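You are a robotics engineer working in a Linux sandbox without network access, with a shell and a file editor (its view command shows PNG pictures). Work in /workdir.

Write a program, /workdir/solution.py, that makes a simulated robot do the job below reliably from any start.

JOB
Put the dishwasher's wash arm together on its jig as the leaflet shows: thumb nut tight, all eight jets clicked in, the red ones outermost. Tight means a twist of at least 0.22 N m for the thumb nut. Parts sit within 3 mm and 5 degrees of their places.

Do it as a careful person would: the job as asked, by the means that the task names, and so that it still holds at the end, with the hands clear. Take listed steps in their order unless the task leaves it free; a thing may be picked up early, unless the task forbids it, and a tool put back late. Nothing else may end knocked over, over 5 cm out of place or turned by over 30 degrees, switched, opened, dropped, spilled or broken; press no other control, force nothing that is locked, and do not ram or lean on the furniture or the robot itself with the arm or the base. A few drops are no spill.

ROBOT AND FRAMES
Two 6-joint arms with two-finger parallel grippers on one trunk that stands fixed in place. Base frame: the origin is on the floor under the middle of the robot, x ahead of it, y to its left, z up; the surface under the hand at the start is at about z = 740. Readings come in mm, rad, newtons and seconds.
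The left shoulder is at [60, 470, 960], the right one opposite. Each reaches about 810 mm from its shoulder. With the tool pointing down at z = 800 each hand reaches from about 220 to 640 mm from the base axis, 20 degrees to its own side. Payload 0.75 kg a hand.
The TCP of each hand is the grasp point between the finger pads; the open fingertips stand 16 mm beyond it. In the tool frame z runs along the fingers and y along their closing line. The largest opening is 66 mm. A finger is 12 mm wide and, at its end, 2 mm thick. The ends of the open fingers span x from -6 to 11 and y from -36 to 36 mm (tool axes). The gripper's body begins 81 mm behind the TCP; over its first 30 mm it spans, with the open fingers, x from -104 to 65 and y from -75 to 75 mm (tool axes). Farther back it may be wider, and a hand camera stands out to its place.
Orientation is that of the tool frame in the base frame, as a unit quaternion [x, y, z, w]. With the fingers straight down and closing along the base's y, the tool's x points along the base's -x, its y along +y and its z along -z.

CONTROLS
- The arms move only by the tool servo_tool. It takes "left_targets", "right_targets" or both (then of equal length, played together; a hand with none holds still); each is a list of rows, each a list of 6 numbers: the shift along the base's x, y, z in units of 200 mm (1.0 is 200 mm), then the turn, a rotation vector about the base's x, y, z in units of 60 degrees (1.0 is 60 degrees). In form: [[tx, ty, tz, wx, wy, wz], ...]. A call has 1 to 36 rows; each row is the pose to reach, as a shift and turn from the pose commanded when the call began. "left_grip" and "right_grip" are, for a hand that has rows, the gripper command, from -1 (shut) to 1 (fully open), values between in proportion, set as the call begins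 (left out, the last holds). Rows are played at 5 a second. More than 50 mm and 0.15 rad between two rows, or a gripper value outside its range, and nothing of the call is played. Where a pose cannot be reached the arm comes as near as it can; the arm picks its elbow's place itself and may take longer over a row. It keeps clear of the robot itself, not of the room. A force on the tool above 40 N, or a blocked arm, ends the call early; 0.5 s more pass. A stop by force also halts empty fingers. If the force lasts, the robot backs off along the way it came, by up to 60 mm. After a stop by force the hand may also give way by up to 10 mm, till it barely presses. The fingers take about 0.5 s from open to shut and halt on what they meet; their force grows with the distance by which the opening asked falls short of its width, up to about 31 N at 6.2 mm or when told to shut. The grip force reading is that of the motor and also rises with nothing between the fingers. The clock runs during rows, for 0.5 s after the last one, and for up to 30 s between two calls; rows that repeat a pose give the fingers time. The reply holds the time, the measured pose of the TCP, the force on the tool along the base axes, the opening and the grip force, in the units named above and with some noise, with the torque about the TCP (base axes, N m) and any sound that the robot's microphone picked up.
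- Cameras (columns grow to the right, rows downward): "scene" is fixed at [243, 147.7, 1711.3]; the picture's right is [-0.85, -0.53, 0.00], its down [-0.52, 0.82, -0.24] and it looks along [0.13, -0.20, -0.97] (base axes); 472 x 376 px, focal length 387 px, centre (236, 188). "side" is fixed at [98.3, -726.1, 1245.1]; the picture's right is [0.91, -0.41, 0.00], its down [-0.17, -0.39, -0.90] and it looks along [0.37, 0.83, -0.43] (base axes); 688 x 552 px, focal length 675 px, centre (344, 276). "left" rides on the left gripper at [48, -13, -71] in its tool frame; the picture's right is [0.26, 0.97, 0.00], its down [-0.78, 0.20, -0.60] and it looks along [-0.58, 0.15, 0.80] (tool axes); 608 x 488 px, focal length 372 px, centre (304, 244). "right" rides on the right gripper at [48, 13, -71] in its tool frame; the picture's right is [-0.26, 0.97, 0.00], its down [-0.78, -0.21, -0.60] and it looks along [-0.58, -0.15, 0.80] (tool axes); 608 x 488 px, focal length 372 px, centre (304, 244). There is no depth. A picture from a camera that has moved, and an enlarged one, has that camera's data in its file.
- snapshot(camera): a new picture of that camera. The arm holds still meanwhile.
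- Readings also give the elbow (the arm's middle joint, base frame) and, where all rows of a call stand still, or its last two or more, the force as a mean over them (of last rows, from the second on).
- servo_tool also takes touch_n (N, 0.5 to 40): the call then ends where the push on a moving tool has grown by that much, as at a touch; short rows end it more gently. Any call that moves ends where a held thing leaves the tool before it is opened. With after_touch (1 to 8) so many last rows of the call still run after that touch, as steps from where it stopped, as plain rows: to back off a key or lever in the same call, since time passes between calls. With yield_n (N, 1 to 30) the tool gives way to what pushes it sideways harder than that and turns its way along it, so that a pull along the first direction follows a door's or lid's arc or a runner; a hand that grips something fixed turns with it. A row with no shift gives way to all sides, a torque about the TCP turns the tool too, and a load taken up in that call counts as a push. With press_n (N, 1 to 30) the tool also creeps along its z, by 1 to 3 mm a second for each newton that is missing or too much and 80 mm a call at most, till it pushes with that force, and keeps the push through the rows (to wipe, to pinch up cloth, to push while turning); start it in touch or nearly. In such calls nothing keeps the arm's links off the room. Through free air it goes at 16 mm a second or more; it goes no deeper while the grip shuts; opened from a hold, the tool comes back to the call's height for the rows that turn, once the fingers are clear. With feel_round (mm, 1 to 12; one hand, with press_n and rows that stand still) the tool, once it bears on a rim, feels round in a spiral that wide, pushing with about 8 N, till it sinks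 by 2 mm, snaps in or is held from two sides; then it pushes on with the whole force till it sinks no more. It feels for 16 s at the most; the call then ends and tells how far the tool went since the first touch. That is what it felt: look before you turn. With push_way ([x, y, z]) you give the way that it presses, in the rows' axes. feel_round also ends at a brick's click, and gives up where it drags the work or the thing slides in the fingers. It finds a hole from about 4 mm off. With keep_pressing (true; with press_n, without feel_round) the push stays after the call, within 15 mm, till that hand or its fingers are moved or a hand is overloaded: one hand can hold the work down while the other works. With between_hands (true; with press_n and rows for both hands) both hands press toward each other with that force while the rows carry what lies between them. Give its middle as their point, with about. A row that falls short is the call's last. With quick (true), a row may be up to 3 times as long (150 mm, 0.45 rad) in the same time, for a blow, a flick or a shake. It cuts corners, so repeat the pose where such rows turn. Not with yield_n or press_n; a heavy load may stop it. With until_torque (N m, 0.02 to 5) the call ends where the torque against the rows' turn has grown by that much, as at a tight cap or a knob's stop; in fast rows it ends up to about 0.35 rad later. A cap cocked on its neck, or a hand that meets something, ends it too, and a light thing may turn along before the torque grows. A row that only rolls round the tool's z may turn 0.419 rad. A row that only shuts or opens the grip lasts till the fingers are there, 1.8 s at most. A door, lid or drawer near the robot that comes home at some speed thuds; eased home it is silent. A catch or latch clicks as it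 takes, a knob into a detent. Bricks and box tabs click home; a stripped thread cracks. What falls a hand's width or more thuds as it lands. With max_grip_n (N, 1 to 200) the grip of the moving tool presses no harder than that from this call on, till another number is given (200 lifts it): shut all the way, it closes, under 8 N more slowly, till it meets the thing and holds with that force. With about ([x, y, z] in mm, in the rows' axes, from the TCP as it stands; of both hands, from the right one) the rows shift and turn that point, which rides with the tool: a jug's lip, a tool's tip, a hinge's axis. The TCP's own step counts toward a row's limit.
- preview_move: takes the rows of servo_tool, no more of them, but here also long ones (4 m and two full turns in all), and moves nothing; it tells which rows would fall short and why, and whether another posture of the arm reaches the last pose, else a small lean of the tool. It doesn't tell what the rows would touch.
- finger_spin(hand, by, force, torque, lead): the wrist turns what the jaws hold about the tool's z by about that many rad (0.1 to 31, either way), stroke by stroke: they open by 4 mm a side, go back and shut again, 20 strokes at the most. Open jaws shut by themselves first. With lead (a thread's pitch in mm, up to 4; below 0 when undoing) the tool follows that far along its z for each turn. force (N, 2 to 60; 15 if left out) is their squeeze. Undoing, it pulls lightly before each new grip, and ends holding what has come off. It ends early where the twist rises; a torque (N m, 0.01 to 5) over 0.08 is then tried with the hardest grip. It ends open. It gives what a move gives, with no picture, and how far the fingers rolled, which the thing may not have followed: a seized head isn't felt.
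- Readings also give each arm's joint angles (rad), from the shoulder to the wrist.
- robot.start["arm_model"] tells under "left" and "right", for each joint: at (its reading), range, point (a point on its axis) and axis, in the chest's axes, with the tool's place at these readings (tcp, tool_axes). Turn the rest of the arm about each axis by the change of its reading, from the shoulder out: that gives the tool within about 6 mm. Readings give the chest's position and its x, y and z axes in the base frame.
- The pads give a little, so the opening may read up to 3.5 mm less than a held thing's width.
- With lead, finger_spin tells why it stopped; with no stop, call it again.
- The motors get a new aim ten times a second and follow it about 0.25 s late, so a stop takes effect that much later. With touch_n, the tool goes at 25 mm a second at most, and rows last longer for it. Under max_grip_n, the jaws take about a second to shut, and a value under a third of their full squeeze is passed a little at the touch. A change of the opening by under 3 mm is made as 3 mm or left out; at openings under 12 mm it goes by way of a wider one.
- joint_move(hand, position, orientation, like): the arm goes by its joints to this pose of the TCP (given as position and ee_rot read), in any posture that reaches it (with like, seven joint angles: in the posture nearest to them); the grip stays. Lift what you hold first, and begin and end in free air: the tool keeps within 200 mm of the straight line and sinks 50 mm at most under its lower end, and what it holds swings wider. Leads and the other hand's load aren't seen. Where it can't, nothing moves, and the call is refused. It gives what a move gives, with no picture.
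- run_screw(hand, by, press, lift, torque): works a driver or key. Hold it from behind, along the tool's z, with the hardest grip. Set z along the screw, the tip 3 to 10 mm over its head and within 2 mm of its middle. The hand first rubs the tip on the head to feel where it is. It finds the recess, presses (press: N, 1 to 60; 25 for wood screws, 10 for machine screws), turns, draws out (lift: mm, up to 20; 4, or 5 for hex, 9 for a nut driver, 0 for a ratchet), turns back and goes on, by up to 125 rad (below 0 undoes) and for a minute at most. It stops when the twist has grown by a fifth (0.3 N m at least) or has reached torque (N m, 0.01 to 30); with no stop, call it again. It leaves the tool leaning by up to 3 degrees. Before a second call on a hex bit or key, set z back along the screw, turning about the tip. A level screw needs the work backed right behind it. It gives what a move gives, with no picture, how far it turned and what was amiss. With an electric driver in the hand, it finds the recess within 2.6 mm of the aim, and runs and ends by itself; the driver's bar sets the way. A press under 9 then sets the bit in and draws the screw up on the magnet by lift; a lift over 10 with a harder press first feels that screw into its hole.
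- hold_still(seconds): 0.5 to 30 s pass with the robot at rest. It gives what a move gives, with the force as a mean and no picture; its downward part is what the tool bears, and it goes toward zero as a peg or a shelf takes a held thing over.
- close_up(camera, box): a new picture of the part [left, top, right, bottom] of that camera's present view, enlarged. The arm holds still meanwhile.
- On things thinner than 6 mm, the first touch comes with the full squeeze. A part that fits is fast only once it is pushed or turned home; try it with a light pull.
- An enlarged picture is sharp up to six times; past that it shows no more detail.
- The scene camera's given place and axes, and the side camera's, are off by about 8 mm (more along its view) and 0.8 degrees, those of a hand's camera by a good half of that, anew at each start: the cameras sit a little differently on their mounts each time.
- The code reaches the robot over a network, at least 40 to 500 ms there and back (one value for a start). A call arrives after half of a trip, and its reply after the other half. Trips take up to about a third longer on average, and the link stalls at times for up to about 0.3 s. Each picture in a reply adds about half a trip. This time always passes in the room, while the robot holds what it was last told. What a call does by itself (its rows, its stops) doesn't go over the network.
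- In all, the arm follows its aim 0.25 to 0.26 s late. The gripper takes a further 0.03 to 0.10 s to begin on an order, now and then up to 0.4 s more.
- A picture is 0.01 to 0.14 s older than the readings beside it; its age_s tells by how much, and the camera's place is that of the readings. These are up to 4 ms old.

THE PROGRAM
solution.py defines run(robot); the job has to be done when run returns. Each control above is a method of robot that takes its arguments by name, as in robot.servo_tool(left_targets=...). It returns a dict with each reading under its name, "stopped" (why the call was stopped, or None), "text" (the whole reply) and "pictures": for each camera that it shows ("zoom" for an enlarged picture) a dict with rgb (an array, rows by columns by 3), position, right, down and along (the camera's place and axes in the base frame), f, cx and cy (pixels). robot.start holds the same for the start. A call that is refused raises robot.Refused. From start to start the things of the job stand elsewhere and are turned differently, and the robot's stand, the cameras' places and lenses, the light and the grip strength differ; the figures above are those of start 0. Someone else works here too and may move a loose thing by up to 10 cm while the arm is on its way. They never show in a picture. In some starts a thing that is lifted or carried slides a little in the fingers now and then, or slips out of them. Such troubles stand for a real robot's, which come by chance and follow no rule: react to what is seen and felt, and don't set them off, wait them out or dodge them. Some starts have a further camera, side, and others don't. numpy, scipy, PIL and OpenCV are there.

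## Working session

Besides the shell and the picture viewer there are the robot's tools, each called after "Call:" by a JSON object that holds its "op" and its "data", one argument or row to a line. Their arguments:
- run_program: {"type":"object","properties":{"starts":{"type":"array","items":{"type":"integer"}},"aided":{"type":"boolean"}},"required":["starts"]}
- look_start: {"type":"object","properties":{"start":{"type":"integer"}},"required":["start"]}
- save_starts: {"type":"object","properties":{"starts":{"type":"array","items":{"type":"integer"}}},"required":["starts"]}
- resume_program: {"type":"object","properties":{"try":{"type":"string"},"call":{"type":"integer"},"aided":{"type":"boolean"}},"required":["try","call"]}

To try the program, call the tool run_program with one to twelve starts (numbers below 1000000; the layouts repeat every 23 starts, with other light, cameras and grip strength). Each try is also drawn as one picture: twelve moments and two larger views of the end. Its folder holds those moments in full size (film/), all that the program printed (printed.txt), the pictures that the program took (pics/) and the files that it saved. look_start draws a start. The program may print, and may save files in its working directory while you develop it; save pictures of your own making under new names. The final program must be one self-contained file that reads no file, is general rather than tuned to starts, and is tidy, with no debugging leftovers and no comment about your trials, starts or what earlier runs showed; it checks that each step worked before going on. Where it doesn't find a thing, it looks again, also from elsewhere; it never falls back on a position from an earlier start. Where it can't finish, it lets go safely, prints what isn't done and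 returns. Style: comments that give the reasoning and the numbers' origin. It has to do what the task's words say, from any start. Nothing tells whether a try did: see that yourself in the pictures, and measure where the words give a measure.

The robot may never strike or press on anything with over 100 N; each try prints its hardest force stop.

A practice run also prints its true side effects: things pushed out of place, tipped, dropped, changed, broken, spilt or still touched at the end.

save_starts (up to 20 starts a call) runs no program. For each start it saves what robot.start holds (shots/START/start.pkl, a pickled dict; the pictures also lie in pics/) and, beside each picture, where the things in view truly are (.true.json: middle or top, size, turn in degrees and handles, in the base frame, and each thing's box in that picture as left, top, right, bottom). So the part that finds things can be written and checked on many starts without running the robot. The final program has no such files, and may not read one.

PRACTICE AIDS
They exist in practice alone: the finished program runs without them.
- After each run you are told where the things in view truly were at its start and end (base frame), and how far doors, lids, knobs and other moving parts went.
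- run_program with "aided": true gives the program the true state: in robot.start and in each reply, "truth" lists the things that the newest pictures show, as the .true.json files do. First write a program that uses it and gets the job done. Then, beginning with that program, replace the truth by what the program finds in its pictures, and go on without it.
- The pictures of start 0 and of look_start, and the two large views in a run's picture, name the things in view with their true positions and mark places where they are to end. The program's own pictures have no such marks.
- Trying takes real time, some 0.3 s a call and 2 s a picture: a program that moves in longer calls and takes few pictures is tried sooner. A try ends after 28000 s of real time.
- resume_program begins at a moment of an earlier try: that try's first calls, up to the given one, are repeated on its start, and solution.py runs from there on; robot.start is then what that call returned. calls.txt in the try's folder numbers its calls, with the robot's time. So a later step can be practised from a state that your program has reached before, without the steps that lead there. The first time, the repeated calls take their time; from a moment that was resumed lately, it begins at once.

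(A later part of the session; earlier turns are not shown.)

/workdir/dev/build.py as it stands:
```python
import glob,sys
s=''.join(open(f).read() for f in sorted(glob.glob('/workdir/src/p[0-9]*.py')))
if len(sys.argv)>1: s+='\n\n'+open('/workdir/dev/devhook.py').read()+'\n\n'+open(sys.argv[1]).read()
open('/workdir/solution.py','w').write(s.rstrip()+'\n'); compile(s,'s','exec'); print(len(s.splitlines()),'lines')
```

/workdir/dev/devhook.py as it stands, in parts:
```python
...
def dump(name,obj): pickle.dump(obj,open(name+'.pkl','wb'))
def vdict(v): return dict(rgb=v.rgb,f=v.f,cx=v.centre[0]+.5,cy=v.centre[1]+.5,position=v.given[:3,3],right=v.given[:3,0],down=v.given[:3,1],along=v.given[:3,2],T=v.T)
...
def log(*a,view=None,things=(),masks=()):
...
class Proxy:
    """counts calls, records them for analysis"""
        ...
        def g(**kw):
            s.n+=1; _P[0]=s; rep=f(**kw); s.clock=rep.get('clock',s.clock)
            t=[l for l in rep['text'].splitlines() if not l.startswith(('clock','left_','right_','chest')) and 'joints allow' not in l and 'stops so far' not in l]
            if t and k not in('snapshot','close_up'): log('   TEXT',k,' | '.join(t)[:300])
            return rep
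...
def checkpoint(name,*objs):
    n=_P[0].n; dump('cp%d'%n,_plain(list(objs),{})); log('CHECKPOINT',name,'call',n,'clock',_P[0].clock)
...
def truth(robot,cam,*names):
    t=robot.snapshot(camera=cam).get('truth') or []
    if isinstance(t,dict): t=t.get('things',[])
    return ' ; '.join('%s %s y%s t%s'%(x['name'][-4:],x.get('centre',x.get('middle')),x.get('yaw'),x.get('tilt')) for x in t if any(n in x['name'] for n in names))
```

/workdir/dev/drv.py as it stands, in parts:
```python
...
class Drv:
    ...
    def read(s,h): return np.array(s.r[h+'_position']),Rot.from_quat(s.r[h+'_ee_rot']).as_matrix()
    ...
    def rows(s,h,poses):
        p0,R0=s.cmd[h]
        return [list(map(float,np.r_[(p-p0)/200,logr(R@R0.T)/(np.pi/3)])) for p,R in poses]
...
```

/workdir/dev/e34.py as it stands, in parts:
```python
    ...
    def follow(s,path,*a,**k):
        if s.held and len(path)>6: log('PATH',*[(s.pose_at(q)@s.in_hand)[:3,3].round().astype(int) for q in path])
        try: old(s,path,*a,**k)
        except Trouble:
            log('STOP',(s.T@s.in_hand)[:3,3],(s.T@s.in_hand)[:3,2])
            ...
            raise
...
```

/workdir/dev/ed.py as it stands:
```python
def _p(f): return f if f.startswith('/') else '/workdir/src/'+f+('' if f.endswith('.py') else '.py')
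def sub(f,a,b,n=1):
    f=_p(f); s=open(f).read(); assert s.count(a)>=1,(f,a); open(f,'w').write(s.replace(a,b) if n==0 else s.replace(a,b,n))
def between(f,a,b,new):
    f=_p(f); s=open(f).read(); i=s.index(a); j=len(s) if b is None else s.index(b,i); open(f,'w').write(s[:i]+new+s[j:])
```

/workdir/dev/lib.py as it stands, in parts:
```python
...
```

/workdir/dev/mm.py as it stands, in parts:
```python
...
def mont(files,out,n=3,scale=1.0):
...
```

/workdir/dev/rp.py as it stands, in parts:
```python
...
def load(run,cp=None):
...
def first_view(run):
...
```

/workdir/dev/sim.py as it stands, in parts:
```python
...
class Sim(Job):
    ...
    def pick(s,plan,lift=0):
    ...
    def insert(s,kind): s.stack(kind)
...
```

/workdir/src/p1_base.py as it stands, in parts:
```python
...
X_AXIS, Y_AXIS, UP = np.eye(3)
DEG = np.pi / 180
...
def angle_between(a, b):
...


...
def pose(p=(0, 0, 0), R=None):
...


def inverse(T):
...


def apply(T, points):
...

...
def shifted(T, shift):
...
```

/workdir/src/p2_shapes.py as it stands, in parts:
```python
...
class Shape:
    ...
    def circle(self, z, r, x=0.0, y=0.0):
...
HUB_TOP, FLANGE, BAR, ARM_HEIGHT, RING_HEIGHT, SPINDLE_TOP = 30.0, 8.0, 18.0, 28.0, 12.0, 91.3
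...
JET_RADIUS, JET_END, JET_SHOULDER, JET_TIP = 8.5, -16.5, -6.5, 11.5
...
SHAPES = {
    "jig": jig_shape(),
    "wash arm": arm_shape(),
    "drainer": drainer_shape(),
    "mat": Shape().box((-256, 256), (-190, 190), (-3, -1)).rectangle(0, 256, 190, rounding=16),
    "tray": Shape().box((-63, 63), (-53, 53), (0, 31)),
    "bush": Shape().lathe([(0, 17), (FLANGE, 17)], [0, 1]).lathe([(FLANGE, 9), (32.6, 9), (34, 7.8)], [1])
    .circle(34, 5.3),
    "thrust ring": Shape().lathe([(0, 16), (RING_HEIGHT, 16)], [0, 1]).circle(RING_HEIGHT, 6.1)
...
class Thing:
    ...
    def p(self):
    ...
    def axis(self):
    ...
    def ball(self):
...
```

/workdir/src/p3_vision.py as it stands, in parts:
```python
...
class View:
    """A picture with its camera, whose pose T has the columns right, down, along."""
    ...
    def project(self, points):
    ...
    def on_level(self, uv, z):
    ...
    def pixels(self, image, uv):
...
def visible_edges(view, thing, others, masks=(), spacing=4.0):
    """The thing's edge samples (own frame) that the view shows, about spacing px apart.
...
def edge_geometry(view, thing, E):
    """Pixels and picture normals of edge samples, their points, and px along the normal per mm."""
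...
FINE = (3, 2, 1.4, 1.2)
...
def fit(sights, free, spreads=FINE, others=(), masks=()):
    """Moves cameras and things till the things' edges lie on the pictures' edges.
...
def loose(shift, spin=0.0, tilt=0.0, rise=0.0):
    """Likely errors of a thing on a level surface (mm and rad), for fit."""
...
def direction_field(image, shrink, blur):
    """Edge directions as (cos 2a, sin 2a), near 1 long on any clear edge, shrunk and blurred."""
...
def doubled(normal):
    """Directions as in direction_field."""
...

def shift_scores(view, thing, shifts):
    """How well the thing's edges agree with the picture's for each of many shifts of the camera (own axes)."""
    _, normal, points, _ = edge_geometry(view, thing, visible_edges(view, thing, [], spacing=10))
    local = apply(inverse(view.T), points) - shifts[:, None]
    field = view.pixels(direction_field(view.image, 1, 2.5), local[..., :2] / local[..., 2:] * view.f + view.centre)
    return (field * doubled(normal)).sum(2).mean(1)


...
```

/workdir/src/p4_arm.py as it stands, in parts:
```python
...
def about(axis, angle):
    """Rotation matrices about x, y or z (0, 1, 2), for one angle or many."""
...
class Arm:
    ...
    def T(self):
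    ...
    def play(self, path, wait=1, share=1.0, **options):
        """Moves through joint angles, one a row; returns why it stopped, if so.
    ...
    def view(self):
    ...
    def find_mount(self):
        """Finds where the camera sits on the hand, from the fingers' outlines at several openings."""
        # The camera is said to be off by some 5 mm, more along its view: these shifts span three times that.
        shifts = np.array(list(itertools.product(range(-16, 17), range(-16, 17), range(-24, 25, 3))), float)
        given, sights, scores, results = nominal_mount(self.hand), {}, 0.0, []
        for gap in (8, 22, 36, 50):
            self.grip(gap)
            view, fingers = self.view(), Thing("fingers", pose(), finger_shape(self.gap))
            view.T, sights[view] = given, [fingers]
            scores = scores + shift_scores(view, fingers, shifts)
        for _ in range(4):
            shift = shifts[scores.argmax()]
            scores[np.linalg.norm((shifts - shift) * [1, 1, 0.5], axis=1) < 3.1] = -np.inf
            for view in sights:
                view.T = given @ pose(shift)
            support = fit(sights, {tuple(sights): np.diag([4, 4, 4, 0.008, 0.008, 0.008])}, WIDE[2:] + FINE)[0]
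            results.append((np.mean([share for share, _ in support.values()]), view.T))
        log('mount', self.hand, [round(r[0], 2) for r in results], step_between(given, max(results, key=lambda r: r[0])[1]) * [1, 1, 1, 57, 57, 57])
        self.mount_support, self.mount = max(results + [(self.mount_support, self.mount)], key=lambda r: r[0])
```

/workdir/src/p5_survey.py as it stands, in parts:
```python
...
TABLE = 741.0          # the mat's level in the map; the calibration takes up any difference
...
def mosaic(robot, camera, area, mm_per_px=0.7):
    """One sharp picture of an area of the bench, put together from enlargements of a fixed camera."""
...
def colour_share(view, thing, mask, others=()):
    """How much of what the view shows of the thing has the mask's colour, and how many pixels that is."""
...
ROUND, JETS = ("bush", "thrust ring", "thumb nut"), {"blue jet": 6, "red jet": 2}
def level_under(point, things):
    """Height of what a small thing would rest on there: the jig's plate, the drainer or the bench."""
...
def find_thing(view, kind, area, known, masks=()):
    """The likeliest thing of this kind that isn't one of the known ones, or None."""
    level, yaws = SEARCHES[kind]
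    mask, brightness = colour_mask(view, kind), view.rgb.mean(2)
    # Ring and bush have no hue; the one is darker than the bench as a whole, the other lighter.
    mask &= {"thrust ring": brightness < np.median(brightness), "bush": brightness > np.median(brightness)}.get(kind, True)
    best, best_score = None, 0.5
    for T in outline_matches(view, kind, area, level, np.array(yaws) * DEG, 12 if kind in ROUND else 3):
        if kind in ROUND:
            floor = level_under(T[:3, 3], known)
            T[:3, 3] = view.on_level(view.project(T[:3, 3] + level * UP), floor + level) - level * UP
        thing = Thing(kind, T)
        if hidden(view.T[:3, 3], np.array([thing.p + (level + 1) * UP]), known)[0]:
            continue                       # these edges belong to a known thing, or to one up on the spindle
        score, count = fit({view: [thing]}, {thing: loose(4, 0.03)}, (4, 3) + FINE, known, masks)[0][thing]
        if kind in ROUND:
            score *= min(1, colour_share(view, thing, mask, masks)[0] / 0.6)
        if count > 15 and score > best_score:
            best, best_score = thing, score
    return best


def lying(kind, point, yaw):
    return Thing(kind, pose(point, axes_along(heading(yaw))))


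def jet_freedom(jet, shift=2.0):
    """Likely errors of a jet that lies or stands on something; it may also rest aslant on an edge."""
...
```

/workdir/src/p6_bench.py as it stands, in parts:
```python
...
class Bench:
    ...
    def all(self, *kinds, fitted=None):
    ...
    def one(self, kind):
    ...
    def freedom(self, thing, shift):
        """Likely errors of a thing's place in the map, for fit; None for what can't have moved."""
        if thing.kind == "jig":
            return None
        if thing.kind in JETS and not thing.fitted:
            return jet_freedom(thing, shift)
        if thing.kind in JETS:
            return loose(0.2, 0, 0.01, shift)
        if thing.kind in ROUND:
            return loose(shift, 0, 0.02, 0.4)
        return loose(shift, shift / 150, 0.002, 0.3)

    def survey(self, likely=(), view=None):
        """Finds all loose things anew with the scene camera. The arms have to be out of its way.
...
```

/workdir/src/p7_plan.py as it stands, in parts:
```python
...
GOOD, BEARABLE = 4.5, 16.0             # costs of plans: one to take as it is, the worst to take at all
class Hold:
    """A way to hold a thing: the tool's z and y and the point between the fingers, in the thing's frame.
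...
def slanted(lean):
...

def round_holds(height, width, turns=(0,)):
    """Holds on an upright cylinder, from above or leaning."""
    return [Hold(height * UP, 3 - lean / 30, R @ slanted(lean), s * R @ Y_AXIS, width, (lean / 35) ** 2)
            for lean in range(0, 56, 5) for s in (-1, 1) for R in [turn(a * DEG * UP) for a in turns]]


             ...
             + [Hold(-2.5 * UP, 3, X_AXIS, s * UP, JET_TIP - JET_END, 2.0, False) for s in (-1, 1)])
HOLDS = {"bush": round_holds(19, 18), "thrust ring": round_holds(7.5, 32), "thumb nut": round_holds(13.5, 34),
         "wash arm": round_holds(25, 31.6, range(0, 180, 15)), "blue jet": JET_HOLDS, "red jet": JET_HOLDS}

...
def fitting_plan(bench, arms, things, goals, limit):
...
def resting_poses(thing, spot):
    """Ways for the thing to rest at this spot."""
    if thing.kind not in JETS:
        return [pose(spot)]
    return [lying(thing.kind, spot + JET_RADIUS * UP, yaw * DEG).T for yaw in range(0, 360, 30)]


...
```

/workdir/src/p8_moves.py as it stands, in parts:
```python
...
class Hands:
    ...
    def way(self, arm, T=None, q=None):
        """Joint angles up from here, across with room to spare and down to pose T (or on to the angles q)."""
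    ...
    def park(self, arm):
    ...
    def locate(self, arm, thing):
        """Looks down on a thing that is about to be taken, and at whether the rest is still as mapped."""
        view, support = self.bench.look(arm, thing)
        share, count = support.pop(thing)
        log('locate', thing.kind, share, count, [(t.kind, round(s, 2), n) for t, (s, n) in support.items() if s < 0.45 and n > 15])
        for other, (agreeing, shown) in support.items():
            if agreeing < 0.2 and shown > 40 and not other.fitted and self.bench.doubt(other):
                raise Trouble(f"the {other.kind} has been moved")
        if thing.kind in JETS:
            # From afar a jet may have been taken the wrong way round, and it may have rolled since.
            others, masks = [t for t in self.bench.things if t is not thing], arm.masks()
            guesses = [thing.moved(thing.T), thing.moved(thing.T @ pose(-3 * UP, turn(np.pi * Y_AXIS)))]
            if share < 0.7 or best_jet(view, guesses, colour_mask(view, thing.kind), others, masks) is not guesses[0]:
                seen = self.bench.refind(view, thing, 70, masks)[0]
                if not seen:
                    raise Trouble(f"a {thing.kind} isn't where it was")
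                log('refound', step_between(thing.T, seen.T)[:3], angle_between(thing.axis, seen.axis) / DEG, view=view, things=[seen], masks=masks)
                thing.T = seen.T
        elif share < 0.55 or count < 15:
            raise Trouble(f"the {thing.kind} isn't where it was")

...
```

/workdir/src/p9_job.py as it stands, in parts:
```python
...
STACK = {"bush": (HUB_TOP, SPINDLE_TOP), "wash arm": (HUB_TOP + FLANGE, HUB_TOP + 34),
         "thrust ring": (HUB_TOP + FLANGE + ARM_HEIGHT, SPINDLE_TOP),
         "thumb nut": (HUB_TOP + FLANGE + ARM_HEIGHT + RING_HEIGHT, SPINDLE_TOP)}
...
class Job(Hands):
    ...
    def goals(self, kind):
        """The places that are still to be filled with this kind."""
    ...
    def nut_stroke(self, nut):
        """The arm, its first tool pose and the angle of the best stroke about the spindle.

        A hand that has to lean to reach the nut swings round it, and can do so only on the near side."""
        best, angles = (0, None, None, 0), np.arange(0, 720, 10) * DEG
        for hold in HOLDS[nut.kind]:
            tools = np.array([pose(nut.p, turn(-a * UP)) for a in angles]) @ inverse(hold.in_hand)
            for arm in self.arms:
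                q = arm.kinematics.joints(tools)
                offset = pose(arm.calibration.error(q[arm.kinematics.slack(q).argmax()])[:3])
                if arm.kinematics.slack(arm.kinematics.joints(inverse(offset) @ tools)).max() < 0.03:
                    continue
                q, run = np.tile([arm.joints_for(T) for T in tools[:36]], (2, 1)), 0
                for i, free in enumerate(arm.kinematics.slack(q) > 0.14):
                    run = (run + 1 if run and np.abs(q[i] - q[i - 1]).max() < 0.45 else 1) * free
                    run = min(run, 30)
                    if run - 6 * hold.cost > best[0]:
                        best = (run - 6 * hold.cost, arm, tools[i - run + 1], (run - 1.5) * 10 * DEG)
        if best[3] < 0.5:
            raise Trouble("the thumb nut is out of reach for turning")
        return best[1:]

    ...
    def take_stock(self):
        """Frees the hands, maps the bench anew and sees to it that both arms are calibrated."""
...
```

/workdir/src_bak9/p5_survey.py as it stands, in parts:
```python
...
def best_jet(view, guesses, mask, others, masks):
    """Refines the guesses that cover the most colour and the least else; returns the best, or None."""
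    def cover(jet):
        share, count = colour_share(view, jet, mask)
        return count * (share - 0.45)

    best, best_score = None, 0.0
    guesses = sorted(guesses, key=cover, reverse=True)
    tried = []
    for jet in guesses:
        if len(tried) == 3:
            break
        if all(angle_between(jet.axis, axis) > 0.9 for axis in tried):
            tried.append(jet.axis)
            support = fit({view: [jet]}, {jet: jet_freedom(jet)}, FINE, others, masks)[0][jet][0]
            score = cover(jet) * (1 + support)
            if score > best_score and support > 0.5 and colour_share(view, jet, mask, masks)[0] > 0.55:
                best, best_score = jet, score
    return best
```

```bash
cd /workdir; for x in "024_start6 272" "031_start32 247" "031_start31 79" "035_start54 653"; do set -- $x; echo "== $1"; sed -n "$(($2-4)),$(($2+14))p" runs/$1/log.txt | grep -E 'plan|detour|TEXT|TROUBLE|held|searched' | sed 's/  */ /g' | cut -c1-110; done; for r in 031 034 035 042; do for d in runs/$r*; do echo -n "${d#runs/}:"; grep -E "TROUBLE.*(isn't where it was|has been moved)" $d/log.txt | head -1 | sed -E "s/.*(the|a) ([a-z]+ ?[a-z]*) (isn't|has).*/\2/" | tr '\n' ' '; echo -n "| "; done; done
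```

```text
== 024_start6
 505 #056 held thumb nut [0.58, 0.6, 0.57, 0.38, 0.57] [ 1.4 -0.35 2.31 0.83 4.43 1.01]
 511 TEXT servo_tool stopped in row 8 (right hand): the held thing left the tool; the commanded pose is now th
 511 TROUBLE put the thumb nut on the right arm was stopped in row 8 (right hand): the held thing left the too
 527 plan thumb nut [519. -95. 741.] r[3.8: 0.9 l40 g14 > 1.6 l40 g14]
== 031_start32
 631 #055 held thumb nut [0.69, 0.9] [ 0.12 -0.15 1.29 0.74 0.69 -0.13]
 633 TEXT servo_tool stopped in row 5 (right hand): the held thing left the tool; the commanded pose is now th
 633 TROUBLE put the thumb nut on the right arm was stopped in row 5 (right hand): the held thing left the too
 652 plan thumb nut [ 349. -211. 742.] r[1.7: 0.6 l12 g14 > 0.9 l15 g14]
== 031_start31
 231 TEXT servo_tool stopped in row 8 (right hand): the held thing left the tool; the commanded pose is now th
 231 TROUBLE put the wash arm on the right arm was stopped in row 8 (right hand): the held thing left the tool
 249 plan wash arm [640. -43. 741.] r[6.4: 3.2 l40 g14 > 1.9 l40 g14]
== 035_start54
1553 #105 held blue jet [0.84] [-0.32 -0.05 -0.58 -0.12 0.23 -0.1 ]
1557 TEXT servo_tool heard: thud | stopped in row 11 (right hand): the held thing left the tool; the commanded
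1557 TROUBLE click in a blue jet the right arm was stopped in row 11 (right hand): the held thing left the too
1570 plan blue jet [ 461. -131. 749.] r[2.9: 1.1 l45 g14 > 1.8 l45 g14]
1593 #110 held blue jet [0.85] [-0.59 -0. -0.2 0.03 0.62 0.03]
031_start23:| 031_start24:| 031_start25:blue jet | 031_start26:| 031_start27:| 031_start28:| 031_start29:| 031_start30:| 031_start31:| 031_start32:| 031_start33:bush | 031_start34:| 034_start25:blue jet | 034_start29:| 034_start30:red jet | 034_start46:| 034_start47:| 034_start48:| 034_start49:thumb nut | 034_start50:| 034_start51:| 034_start52:red jet | 034_start53:| 034_start54:| 035_start25:thumb nut | 035_start46:| 035_start52:blue jet | 035_start54:| 035_start55:| 035_start56:| 035_start57:| 035_start69:| 035_start70:| 035_start71:| 035_start72:| 035_start73:| 042_start72:red jet | 042_start74:red jet | 042_start75:wash arm | 042_start76:wash arm | 042_start77:| 042_start78:blue jet | 042_start79:red jet | 042_start80:| 042_start92:thrust ring | 042_start93:blue jet | 042_start94:| 042_start95:| 
```

```bash
cd /workdir
cat > dev/e35.py <<'EOF'
def run(robot):
    H=Job(Proxy(robot)); H.take_stock(); b=H.bench; g=np.random.default_rng(int(b.one('jig').p[1]*100)%1000)
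    names={'thumb nut':'thumb nut','thrust ring':'ring','bush':'bush'}; live=list(names)
    for rnd in range(3):
      for kind in list(live):
        try:
            if not b.all(kind): live.remove(kind); continue
            plan=fitting_plan(b,H.arms,b.all(kind),H.goals(kind),BEARABLE)
            if not plan: live.remove(kind); continue
            H.pick(plan); arm=plan.arm
            path=H.way(arm,shifted(plan.place.tool,(SPINDLE_TOP-STACK[kind][0]+20)*UP))
            k=int(len(path)*g.uniform(.25,.7))
            arm.follow(path[:k],wait=0); at=(arm.T@arm.in_hand)[:3,3]; arm.held=None
            arm.play(path[k:k+8],grip=1.0); 
            for a in H.arms: H.park(a)
            t=truth(robot,'scene',names[kind]); print('D',kind,(at-TABLE*UP).round(),t)
            v=mosaic(b.robot,'scene',b.area); b.survey(view=v); checkpoint('dropped',H)
            dump('drop_%d_%s'%(rnd,kind[-4:].strip()),dict(v=vdict(v),t=robot.snapshot(camera='scene').get('truth'),kind=kind,things=[(x.kind,x.T) for x in b.things],area=b.area))
            if not t.endswith(' t0'): live.remove(kind)
        except Exception as e:
            log('TROUBLE',traceback.format_exc()); 
            for a in H.arms: a.held=None
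            H.survey()
EOF
python dev/build.py dev/e35.py
```

```text
2316 lines
```

Call:
{"op": "run_program", "data": {
  "starts": [115,117,120,122],
  "aided": true
}}

```text
start 115: the program ran to its end; ended at 294 s after 230 calls; force stops 0; side effects: none; picture: runs/046_start115/film.png
truly, at the start (base frame, mm): bearing bush middle [457.0, -252.0, 758.0], turned -45.0 degrees; wash arm middle [554.0, -67.0, 755.0], turned -92.0 degrees; thrust ring middle [356.0, -177.0, 747.0], turned 94.0 degrees; thumb nut middle [362.0, -240.0, 750.0], turned -140.0 degrees; blue jet middle [426.0, 111.0, 750.0], turned 167.0 degrees; blue jet middle [387.0, -91.0, 750.0], turned 94.0 degrees; blue jet middle [460.0, -135.0, 756.0], turned -19.0 degrees; red jet middle [467.0, 152.0, 750.0], turned 12.0 degrees; blue jet middle [251.0, 144.0, 748.0], turned -174.0 degrees; blue jet middle [360.0, 181.0, 750.0], turned 163.0 degrees; blue jet middle [328.0, -112.0, 750.0], turned -147.0 degrees; red jet middle [335.0, -64.0, 750.0], turned 75.0 degrees; jet drainer middle [345.0, 60.0, 749.0], turned -90.0 degrees; scrap tray middle [385.0, 300.0, 756.0], turned -90.0 degrees
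truly, at the end (base frame, mm): bearing bush middle [406.0, -87.0, 758.0], turned -97.0 degrees; wash arm middle [555.0, -67.0, 755.0], turned -92.0 degrees; thrust ring middle [382.0, -153.0, 754.0], turned -121.0 degrees; thumb nut middle [389.0, -125.0, 750.0], turned -20.0 degrees; blue jet middle [426.0, 111.0, 750.0], turned 167.0 degrees; blue jet middle [329.0, -80.0, 750.0], turned 165.0 degrees; blue jet middle [511.0, -107.0, 753.0], turned -89.0 degrees; red jet middle [467.0, 152.0, 750.0], turned 12.0 degrees; blue jet middle [251.0, 144.0, 748.0], turned -174.0 degrees; blue jet middle [360.0, 181.0, 750.0], turned 163.0 degrees; blue jet middle [328.0, -112.0, 750.0], turned -147.0 degrees; red jet middle [311.0, -57.0, 750.0], turned 164.0 degrees
D thumb nut [ 425. -137.  102.] 
D thrust ring [ 367. -154.   90.] bush [457.0, -252.0, 758.0] y-45.0 t0 ; ring [382.0, -153.0, 754.0] y-121.0 t152
D bush [ 468. -157.   92.] bush [404.0, -91.0, 758.0] y-96.0 t0
D bush [392. -95.  91.] bush [405.0, -89.0, 758.0] y-97.0 t0
D bush [395. -89.  97.] bush [406.0, -87.0, 758.0] y-97.0 t0

start 117: the program ran to its end; ended at 383 s after 279 calls; force stops 0; side effects: arm jet2 on the floor; picture: runs/046_start117/film.png
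truly, at the start (base frame, mm): bearing bush middle [292.0, 270.0, 758.0], turned 41.0 degrees; wash arm middle [577.0, 77.0, 755.0], turned 104.0 degrees; thrust ring middle [320.0, -193.0, 747.0], turned -54.0 degrees; thumb nut middle [336.0, -48.0, 750.0], turned -167.0 degrees; blue jet middle [430.0, 175.0, 750.0], turned -174.0 degrees; blue jet middle [474.0, 68.0, 756.0], turned -85.0 degrees; blue jet middle [401.0, -16.0, 750.0], turned 115.0 degrees; red jet middle [478.0, 197.0, 750.0], turned -65.0 degrees; blue jet middle [430.0, 61.0, 751.0], turned 174.0 degrees; blue jet middle [284.0, -55.0, 750.0], turned 36.0 degrees; blue jet middle [522.0, -121.0, 750.0], turned 4.0 degrees; red jet middle [450.0, 256.0, 748.0], turned -137.0 degrees; jet drainer middle [345.0, 110.0, 749.0], turned -90.0 degrees; scrap tray middle [385.0, 350.0, 756.0], turned -90.0 degrees; knurled nut middle [475.0, 495.0, 890.0], turned -90.0 degrees; spray guard middle [475.0, 495.0, 872.0], turned -90.0 degrees
truly, at the end (base frame, mm): 
D thumb nut [423. -18. 110.]  nut [422.0, 54.0, 750.0] y-126.0 t0
D thrust ring [431. -71.  96.] bush [292.0, 270.0, 758.0] y41.0 t4 ; ring [424.0, -145.0, 747.0] y91.0 t0
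D bush [371. 173.  84.] bush [378.0, 164.0, 774.0] y-30.0 t0
D thumb nut [414.  49.  59.]  nut [401.0, 54.0, 750.0] y-123.0 t0
D thrust ring [450. -79.  97.] 
D bush [445.  37.  97.] 
D thumb nut [392.  51.  83.]

start 120: the program ran to its end; ended at 349 s after 275 calls; force stops 0; side effects: none; picture: runs/046_start120/film.png
truly, at the start (base frame, mm): bearing bush middle [534.0, -47.0, 758.0], turned 52.0 degrees; wash arm middle [595.0, 244.0, 755.0], turned -91.0 degrees; thrust ring middle [406.0, 10.0, 747.0], turned -154.0 degrees; thumb nut middle [375.0, -59.0, 750.0], turned -131.0 degrees; blue jet middle [402.0, 130.0, 750.0], turned 96.0 degrees; blue jet middle [467.0, 240.0, 750.0], turned -105.0 degrees; blue jet middle [332.0, 72.0, 750.0], turned 169.0 degrees; red jet middle [698.0, 128.0, 750.0], turned 52.0 degrees; blue jet middle [643.0, 330.0, 750.0], turned -68.0 degrees; blue jet middle [500.0, 306.0, 750.0], turned 76.0 degrees; blue jet middle [356.0, 141.0, 750.0], turned -178.0 degrees; red jet middle [513.0, 62.0, 756.0], turned -64.0 degrees; jet drainer middle [395.0, 260.0, 749.0], turned -90.0 degrees
truly, at the end (base frame, mm): bearing bush middle [431.0, -20.0, 754.0], turned -180.0 degrees; wash arm middle [595.0, 244.0, 755.0], turned -91.0 degrees; thrust ring middle [401.0, 6.0, 747.0], turned -147.0 degrees; thumb nut middle [409.0, 58.0, 750.0], turned -28.0 degrees; blue jet middle [402.0, 130.0, 750.0], turned 96.0 degrees; blue jet middle [467.0, 240.0, 750.0], turned -105.0 degrees; blue jet middle [332.0, 72.0, 750.0], turned 169.0 degrees; red jet middle [698.0, 128.0, 750.0], turned 52.0 degrees; blue jet middle [643.0, 330.0, 750.0], turned -68.0 degrees; blue jet middle [500.0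, 306.0, 750.0], turned 76.0 degrees; blue jet middle [356.0, 141.0, 750.0], turned -178.0 degrees; red jet middle [513.0, 62.0, 756.0], turned -64.0 degrees
D thumb nut [449.  43.  68.]  nut [461.0, 33.0, 750.0] y-123.0 t0
D thrust ring [392.  25.  78.] bush [534.0, -47.0, 758.0] y52.0 t0 ; ring [416.0, 8.0, 747.0] y-154.0 t0
D bush [521. -19.  92.] bush [391.0, 3.0, 754.0] y154.0 t108
D thumb nut [451.  43.  65.]  nut [364.0, 38.0, 750.0] y41.0 t0
D thumb nut [394.  71.  97.]  nut [409.0, 58.0, 750.0] y-28.0 t0
D thrust ring [395.  12.  49.] bush [431.0, -20.0, 754.0] y-180.0 t108 ; ring [401.0, 6.0, 747.0] y-147.0 t0

start 122: the program ran to its end; ended at 385 s after 295 calls; force stops 0; side effects: none; picture: runs/046_start122/film.png
truly, at the start (base frame, mm): bearing bush middle [410.0, 51.0, 758.0], turned -32.0 degrees; wash arm middle [634.0, 234.0, 755.0], turned 99.0 degrees; thrust ring middle [349.0, 64.0, 747.0], turned -32.0 degrees; thumb nut middle [344.0, 0.0, 750.0], turned 63.0 degrees; blue jet middle [488.0, 87.0, 756.0], turned 130.0 degrees; blue jet middle [467.0, 6.0, 750.0], turned -146.0 degrees; blue jet middle [324.0, -146.0, 750.0], turned -64.0 degrees; red jet middle [510.0, 225.0, 750.0], turned 61.0 degrees; blue jet middle [454.0, 136.0, 750.0], turned 9.0 degrees; blue jet middle [519.0, -76.0, 750.0], turned -138.0 degrees; blue jet middle [552.0, 110.0, 756.0], turned 33.0 degrees; red jet middle [318.0, 251.0, 750.0], turned -69.0 degrees; jet drainer middle [395.0, 210.0, 749.0], turned -90.0 degrees; scrap tray middle [435.0, 450.0, 756.0], turned -90.0 degrees
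truly, at the end (base frame, mm): bearing bush middle [407.0, 56.0, 758.0], turned -31.0 degrees; wash arm middle [634.0, 234.0, 755.0], turned 99.0 degrees; thrust ring middle [476.0, 26.0, 752.0], turned -76.0 degrees; thumb nut middle [445.0, 46.0, 750.0], turned -109.0 degrees; blue jet middle [488.0, 87.0, 756.0], turned 130.0 degrees; blue jet middle [392.0, -44.0, 750.0], turned 34.0 degrees; blue jet middle [324.0, -146.0, 750.0], turned -64.0 degrees; red jet middle [510.0, 225.0, 750.0], turned 61.0 degrees; blue jet middle [454.0, 136.0, 750.0], turned 9.0 degrees; blue jet middle [519.0, -76.0, 750.0], turned -138.0 degrees; blue jet middle [552.0, 110.0, 756.0], turned 33.0 degrees; red jet middle [318.0, 251.0, 750.0], turned -69.0 degrees
D thumb nut [442.  58. 109.]  nut [448.0, 44.0, 750.0] y-105.0 t0
D thrust ring [450.  85. 104.] bush [410.0, 51.0, 758.0] y-32.0 t0 ; ring [476.0, 26.0, 752.0] y-76.0 t164
D bush [405.  66.  80.] bush [409.0, 53.0, 758.0] y-32.0 t0
D thumb nut [443.  58.  50.]  nut [446.0, 45.0, 750.0] y-105.0 t0
D bush [405.  68.  53.] bush [407.0, 57.0, 758.0] y-32.0 t0
D thumb nut [443.  59.  81.]  nut [445.0, 46.0, 750.0] y-109.0 t0
D bush [403.  70.  73.] bush [407.0, 56.0, 758.0] y-31.0 t0
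```

```bash
cd /workdir; cat > dev/d4.py <<'EOF'
exec(open('/workdir/dev/rp.py').read())
sys.path.insert(0,'/workdir/dev'); from mm import mont
ims=[]
for f in sorted(glob.glob('/workdir/runs/046*/drop_*.pkl')):
    d=pickle.load(open(f,'rb')); v=View(d['v'],d['v']['T']); t=d['t']; t=t.get('things') if isinstance(t,dict) else t
    nm={'thumb nut':'thumb nut','thrust ring':'thrust ring','bush':'bearing bush'}[d['kind']]
    tr=[x for x in t or [] if x['name']==nm]; got=[T for k,T in d['things'] if k==d['kind']]
    if not got or not tr or tr[0]['tilt']>0:
        print(f[14:],[(x['centre'],x['tilt']) for x in tr],[T[:3,3].round() for T in got])
        p=np.array(tr[0]['centre']) if tr else got[0][:3,3] if got else np.array([389,-125,750.])
        u,w=v.project(p).astype(int); ims.append(cv2.resize(v.rgb[max(w-90,0):w+90,max(u-90,0):u+90,::-1],None,fx=1.5,fy=1.5))
mont(ims,'/workdir/dev/m.png',4)
EOF
python dev/d4.py; grep -c TROUBLE runs/046_start117/log.txt; grep TEXT runs/046_start117/log.txt | cut -c1-150 | tail -5
```

```text
046_start115/drop_0_nut.pkl [] [array([ 378., -124.,  741.])]
046_start115/drop_0_ring.pkl [([382.0, -153.0, 754.0], 152)] [array([ 370., -154.,  741.])]
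046_start117/drop_1_bush.pkl [] [array([ 358., -125.,  741.])]
046_start117/drop_1_ring.pkl [] [array([452., -92., 747.])]
046_start117/drop_2_nut.pkl [] [array([409.,  71., 741.])]
046_start120/drop_0_bush.pkl [([391.0, 3.0, 754.0], 108)] []
046_start122/drop_0_ring.pkl [([476.0, 26.0, 752.0], 164)] [array([472.,  39., 741.])]
0
 126     TEXT servo_tool heard: thud
 362     TEXT servo_tool heard: thud, thud
```

View /workdir/dev/m.png

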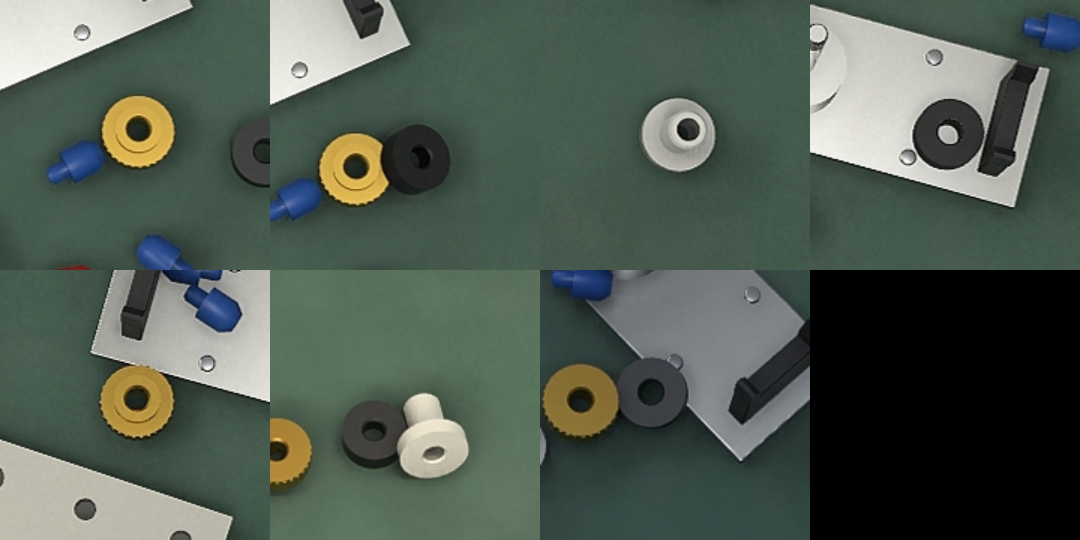

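```bash
cd /workdir
python - <<'EOF'
exec(open('dev/ed.py').read())
sub('p3_vision','''def shift_scores(view, thing, shifts):
    """How well the thing's edges agree with the picture's for each of many shifts of the camera (own axes)."""
    _, normal, points, _ = edge_geometry(view, thing, visible_edges(view, thing, [], spacing=10))
    local = apply(inverse(view.T), points) - shifts[:, None]
    field = view.pixels(direction_field(view.image, 1, 2.5), local[..., :2] / local[..., 2:] * view.f + view.centre)
    return (field * doubled(normal)).sum(2).mean(1)
''','''def shift_scores(view, field, thing, shifts, spacing, masks=()):
    """How well the thing's edges agree with a direction_field for each of many shifts of the camera (own axes)."""
    E = visible_edges(view, thing, [], masks, spacing)
    if not len(E):
        return np.zeros(len(shifts))
    _, normal, points, _ = edge_geometry(view, thing, E)
    local = apply(inverse(view.T), points) - shifts[:, None]
    return (view.pixels(field, local[..., :2] / local[..., 2:] * view.f + view.centre) * doubled(normal)).sum(2).mean(1)
''')
sub('p4_arm','shift_scores(view, fingers, shifts)','shift_scores(view, direction_field(view.image, 1, 2.5), fingers, shifts, 10)')
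sub('p2_shapes','''    .circle(34, 5.3),''','''    .circle(0, 5.3).circle(34, 5.3),''')
sub('p5_survey','''def lying(kind''','''def any_way_up(view, kind, point, known, masks=()):
    """A round part that shows about this point, whichever way it lies; None if nothing fits."""
    shape, floor, guesses = SHAPES[kind], level_under(point, known), []
    px_per_mm = view.f / np.linalg.norm(point - view.T[:3, 3])
    field = direction_field(view.image, 1, 1.3 * px_per_mm)
    shifts = np.array(list(itertools.product(range(-10, 11), range(-10, 11), [0])), float)
    for tilt in range(0, 91 if kind == "thrust ring" else 181, 15):        # the ring is alike on both sides
        for bearing in range(0, 360, 20) if tilt % 180 else [0]:
            R = about(2, bearing * DEG) @ about(1, tilt * DEG)
            middle = R @ (shape.low + shape.high) / 2
            height = floor - (shape.corners @ R[2]).min() + middle[2]
            thing = Thing(kind, pose(view.on_level(view.project(point), height) - middle, R))
            scores = shift_scores(view, field, thing, shifts, 2 * px_per_mm, masks)
            seen = view.project(thing.p + middle - view.T[:3, :3] @ shifts[scores.argmax()])
            thing.T = pose(view.on_level(seen, height) - middle, R)
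            guesses.append((tilt % 180 == 0, scores.max(), thing))
    best, best_worth = None, 0.0
    for level, _, thing in sorted(guesses, key=lambda g: g[:2], reverse=True)[:8]:
        freedom = loose(1.5) if level else loose(1.5, 0.1, 0.1, 1)
        share, count = fit({view: [thing]}, {thing: freedom}, (4,) + FINE, known, masks)[0][thing]
        # The more edges a pose explains, the better; one that isn't level has to be clearly so.
        worth = count * (share - 0.5) * (1 if level else 0.8)
        log('way', kind, angle_between(thing.axis, UP) / DEG, share, count, worth, _)
        if worth > best_worth and share > 0.6:
            best, best_worth = thing, worth
    return best


def lying(kind''')
EOF
cat > dev/d5.py <<'EOF'
exec(open('/workdir/dev/rp.py').read())
sys.path.insert(0,'/workdir/dev'); from mm import mont
ims=[]; rows=[]
def log(*a,**k): rows.append(a[2:])
for f in sorted(glob.glob('/workdir/runs/046*/drop_*.pkl')):
    d=pickle.load(open(f,'rb')); v=View(d['v'],d['v']['T']); kind=d['kind']
    known=[Thing(k,T) for k,T in d['things'] if k!=kind]; got=[Thing(k,T) for k,T in d['things'] if k==kind]
    p=got[0].ball()[0] if got else np.array([380,15,754.]); rows.clear(); t0=time.process_time()
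    th=any_way_up(v,kind,p,known); tilt=th and angle_between(th.axis,UP)/DEG
    print(f[14:-4].replace('start','').replace('drop_',''),'->',th and round(tilt),'%.1fs'%(time.process_time()-t0),' '.join('%d:%.2f/%d=%.0f'%r[:4] for r in rows[:2]+sorted(rows[2:],key=lambda r:-r[3])[:2]))
    if not th or tilt>3:
        im=cv2.resize(v.rgb[:,:,::-1],None,fx=2,fy=2)
        if th:
            for a,b in v.project(apply(th.T,visible_edges(v,th,known,spacing=3)[:,:3])): cv2.circle(im,(int(2*a+1),int(2*b+1)),1,(255,0,255),-1)
        u,w=2*v.project(p).astype(int); ims.append(im[w-100:w+100,u-100:u+100])
mont(ims,'/workdir/dev/m.png',6)
EOF
python dev/d5.py
```

```text
046_115/0_bush -> 0 0.8s 0:0.89/94=37 179:0.81/72=22 169:0.95/83=30 169:0.94/83=29
046_115/0_nut -> 180 0.7s 0:0.87/79=30 179:0.87/85=31 9:0.91/95=31 9:0.91/95=31
046_115/0_ring -> 27 0.4s 0:0.62/64=8 12:0.65/71=8 27:0.90/69=22 27:0.89/70=22
046_115/1_bush -> 0 0.8s 0:0.89/94=37 179:0.86/72=26 169:0.96/80=30 168:0.93/85=29
046_115/2_bush -> 0 0.8s 0:0.90/94=38 179:0.81/72=22 168:0.93/85=29 168:0.94/83=29
046_117/0_bush -> 166 0.7s 0:0.88/74=28 179:0.75/71=18 166:0.92/85=28 164:0.88/85=26
046_117/0_nut -> 0 0.7s 0:0.92/78=33 179:0.63/87=12 9:0.89/95=30 9:0.88/95=29
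046_117/0_ring -> 0 0.4s 0:0.83/72=24 13:0.69/76=12 7:0.71/75=13 13:0.67/92=12
046_117/1_bush -> 0 0.7s 0:0.87/93=34 179:0.77/71=19 167:0.95/83=30 166:0.94/83=29
046_117/1_nut -> 9 0.7s 0:0.85/80=28 179:0.59/87=7 8:0.95/95=34 8:0.94/95=33
046_117/1_ring -> 0 0.4s 0:0.96/73=33 13:0.74/76=14 6:0.93/74=26 7:0.91/75=24
046_117/2_nut -> 180 0.7s 0:0.81/79=24 179:0.94/85=37 10:0.89/95=30 10:0.89/95=30
046_120/0_bush -> 107 0.7s 0:0.38/84=-10 179:0.35/79=-12 107:0.96/79=29 150:0.65/75=9
046_120/0_nut -> 0 0.7s 0:0.84/76=26 179:0.65/86=13 10:0.90/78=25 19:0.79/92=22
046_120/0_ring -> 0 0.4s 0:0.91/75=31 11:0.72/75=13 2:0.92/75=25 2:0.92/75=25
046_120/1_nut -> 0 0.7s 0:0.89/76=30 179:0.65/86=13 18:0.82/94=24 18:0.78/93=21
046_120/2_nut -> 0 0.7s 0:0.87/76=28 179:0.67/86=15 19:0.84/95=26 21:0.83/95=25
046_120/2_ring -> 0 0.4s 0:0.88/75=28 4:0.85/74=21 3:0.90/75=24 3:0.90/75=24
046_122/0_bush -> 15 0.8s 0:0.79/94=27 179:0.70/69=14 14:0.83/105=28 163:0.71/85=14
046_122/0_nut -> 16 0.7s 0:0.86/78=28 179:0.61/87=10 16:0.94/95=33 16:0.94/95=33
046_122/0_ring -> 17 0.4s 0:0.71/73=15 17:0.90/88=28 17:0.89/92=29 17:0.93/84=29
046_122/1_bush -> 15 0.8s 0:0.79/94=27 179:0.68/69=13 14:0.85/106=30 166:0.73/83=16
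046_122/1_nut -> 16 0.7s 0:0.78/79=22 179:0.57/87=6 16:0.96/95=35 16:0.96/95=35
046_122/2_bush -> 0 0.8s 0:0.78/94=27 179:0.69/69=13 167:0.72/85=15 165:0.71/83=14
046_122/2_nut -> 16 0.7s 0:0.81/79=24 179:0.57/87=6 16:0.92/95=32 15:0.92/95=32
```

View /workdir/dev/m.png

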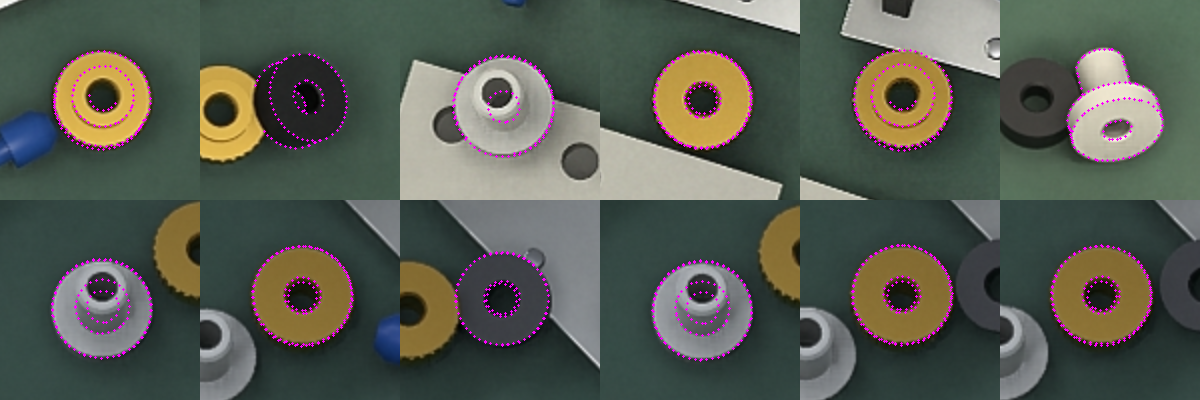

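```bash
cd /workdir; python - <<'EOF'
exec(open('dev/ed.py').read())
between('p5_survey','def any_way_up(','def lying(kind','''def any_way_up(view, kind, point, known, masks=()):
    """A round part that shows about this point, whichever way it lies after a fall, and its support."""
    shape, floor, guesses = SHAPES[kind], level_under(point, known), []
    px_per_mm = view.f / np.linalg.norm(point - view.T[:3, 3])
    field = direction_field(view.image, 1, 1.3 * px_per_mm)
    shifts = np.array(list(itertools.product(range(-10, 11), range(-10, 11), [0])), float)
    # The ring is alike on both sides, and the bush doesn't stay on its narrow end.
    for tilt in range(0, {"thrust ring": 91, "bush": 121, "thumb nut": 181}[kind], 15):
        for bearing in range(0, 360, 20) if tilt % 180 else [0]:
            R = about(2, bearing * DEG) @ about(1, tilt * DEG)
            middle = R @ (shape.low + shape.high) / 2
            height = floor - (shape.corners @ R[2]).min() + middle[2]
            thing = Thing(kind, pose(view.on_level(view.project(point), height) - middle, R))
            scores = shift_scores(view, field, thing, shifts, 2 * px_per_mm, masks)
            seen = view.project(thing.p + middle - view.T[:3, :3] @ shifts[scores.argmax()])
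            thing.T = pose(view.on_level(seen, height) - middle, R)
            # A leaning pose is freer to fit and has to be clearly better. An overturned nut shows all the
            # edges of an upright one, and its boss besides.
            guesses.append(({0: 0, 180: 0.1}.get(tilt, -0.2), scores.max(), thing))
    results = []
    for bonus, _, thing in sorted(guesses, key=lambda g: g[:2], reverse=True)[:7]:
        freedom = loose(1.5, 0.1, 0.1, 1) if bonus < 0 else loose(1.5)
        share, count = fit({view: [thing]}, {thing: freedom}, (4,) + FINE, known, masks)[0][thing]
        log('way', kind, angle_between(thing.axis, UP) / DEG, share, count, bonus)
        results.append((thing, (share + bonus) * (count > 15)))
    return max(results, key=lambda r: r[1])


''')
EOF
cat > dev/d6.py <<'EOF'
exec(open('/workdir/dev/rp.py').read())
from multiprocessing import Pool
rows=[]
def log(*a,**k): rows.append(a[2:])
def one(run):
    try: H,v=first_view(run)
    except Exception as e: return run,[]
    v.T=H.bench.scene_camera; out=[]
    for t in H.bench.all(*ROUND):
        rows.clear(); any_way_up(v,t.kind,t.ball()[0],[x for x in H.bench.things if x is not t])
        g=lambda b:max([r[1] for r in rows if r[3]==b] or [0])
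        out.append((t.kind,g(0),g(-.2)-g(0),g(.1)-g(0)))
    return run,out
if __name__=='__main__':
    runs=[os.path.basename(d) for r in('031','034','035','042') for d in sorted(glob.glob(f'/workdir/runs/{r}*'))]
    res=Pool(2).map(one,runs)
    for k in ROUND:
        A=np.array([o[1:] for _,out in res for o in out if o[0]==k])
        print(k,len(A),'upright',np.sort(A[:,0])[:5],'tilt gain',np.sort(A[:,1])[-5:],'flip gain',np.sort(A[:,2])[-5:])
EOF
time python dev/d6.py
```

```text
bush 48 upright [0.71 0.74 0.74 0.74 0.75] tilt gain [0.12 0.13 0.13 0.14 0.17] flip gain [-0.75 -0.74 -0.74 -0.74 -0.71]
thrust ring 48 upright [0.71 0.75 0.76 0.77 0.77] tilt gain [0.03 0.03 0.03 0.03 0.06] flip gain [-0.77 -0.77 -0.76 -0.75 -0.71]
thumb nut 48 upright [0.68 0.7  0.73 0.74 0.77] tilt gain [0.19 0.2  0.23 0.23 0.27] flip gain [-0.13 -0.13 -0.11 -0.1  -0.1 ]
real	1m22.686s
user	2m35.508s
sys	0m3.942s
```

```bash
cd /workdir; python - <<'EOF'
exec(open('dev/ed.py').read())
sub('p5_survey','''    best, best_score = None, 0.5
    for T in outline''','''    best, best_score = None, 0.0
    for T in outline''')
sub('p5_survey','''            best, best_score = thing, score
    return best


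def any_way_up''','''            best, best_score = thing, score
    if kind in ROUND and 0.2 < best_score < 0.6:
        fallen, score = any_way_up(view, kind, best.ball()[0], known, masks)
        if score > best_score and colour_share(view, fallen, mask, masks)[0] > 0.6:
            best, best_score = fallen, score
    return best if best_score > 0.5 else None


def any_way_up''')
sub('p6_bench','''            return loose(shift, 0, 0.02, 0.4)''','''            return loose(shift, shift / 30, 0.02, 0.4)''')
sub('p7_plan','''def round_holds(height, width, turns=(0,)):
    """Holds on an upright cylinder, from above or leaning."""
    return [Hold(height * UP, 3 - lean / 30, R @ slanted(lean), s * R @ Y_AXIS, width, (lean / 35) ** 2)
            for lean in range(0, 56, 5) for''','''def round_holds(height, width, turns=(0,), most=55):
    """Holds on an upright cylinder, from above or leaning by up to most degrees."""
    return [Hold(height * UP, 3 - lean / 30, R @ slanted(lean), s * R @ Y_AXIS, width, (lean / 35) ** 2)
            for lean in range(0, most + 1, 5) for''')
sub('p7_plan','''HOLDS = {"bush": round_holds(19, 18), "thrust ring": round_holds(7.5, 32), "thumb nut": round_holds(13.5, 34),
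''','''# A nut that has fallen boss up is taken in these holds and stood on its rim, from where it can be taken aright.
TURNING_HOLDS = [Hold(11 * UP, 1.5, slanted(180 - lean), s * Y_AXIS, 34, 1.0, False) for lean in (38, 45, 52) for s in (-1, 1)]
HOLDS = {"bush": round_holds(19, 18, most=70), "thrust ring": round_holds(7.5, 32),
         "thumb nut": round_holds(13.5, 34) + TURNING_HOLDS,
''')
sub('p7_plan','''    """Ways for the thing to rest at this spot."""
    if thing.kind not in JETS:
        return [pose(spot)]
    return [lying(thing.kind, spot + JET_RADIUS * UP, yaw * DEG).T for yaw in range(0, 360, 30)]''',
'''    """Ways to lay the thing at this spot: upright, but a jet or an overturned nut on its side."""
    if thing.kind not in JETS and thing.axis[2] > -0.7:
        return [pose(spot)]
    return [lying(thing.kind, spot + thing.shape.high[0] * UP, yaw * DEG).T for yaw in range(0, 360, 30)]''')
sub('p9_job','''        for hold in HOLDS[nut.kind]:
''','''        for hold in (h for h in HOLDS[nut.kind] if h.final):
''')
sub('p8_moves','''        if thing.kind in JETS:
            # From afar a jet may have been taken the wrong way round, and it may have rolled since.
            others, masks = [t for t in self.bench.things if t is not thing], arm.masks()
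''','''        others, masks = [t for t in self.bench.things if t is not thing], arm.masks()
        if thing.kind in ROUND:
            # From afar it doesn't show whether a part that was dropped is leaning or boss up.
            seen, score = any_way_up(view, thing.kind, thing.ball()[0], others, masks)
            log('any way', score, angle_between(seen.axis, UP) / DEG, angle_between(seen.axis, thing.axis) / DEG, view=view, things=[seen], masks=masks)
            if score > 0.55 and (share < 0.55 or angle_between(seen.axis, thing.axis) > 8 * DEG):
                thing.T, share = seen.T, score
        if thing.kind in JETS:
            # From afar a jet may have been taken the wrong way round, and it may have rolled since.
''')
EOF
cat > dev/d7.py <<'EOF'
exec(open('/workdir/dev/rp.py').read())
for f in sorted(glob.glob('/workdir/runs/046*/drop_*.pkl')):
    if not any(k in f for k in('120/drop_0_bush','120/drop_1_nut','120/drop_2_ring','115/drop_0_ring')): continue
    d=pickle.load(open(f,'rb')); v=View(d['v'],d['v']['T']); kind='bush' if '120' in f else d['kind']
    known=[Thing(k,T) for k,T in d['things'] if k!=kind]
    th=find_thing(v,kind,d['area'],known); print(f[14:],th and (th.p.round(),round(angle_between(th.axis,UP)/DEG)))
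EOF
python dev/d7.py
```

```text
046_start115/drop_0_ring.pkl (array([ 370., -154.,  741.]), 0)
046_start120/drop_0_bush.pkl (array([372.,  28., 760.]), 107)
046_start120/drop_1_nut.pkl None
046_start120/drop_2_ring.pkl None
```

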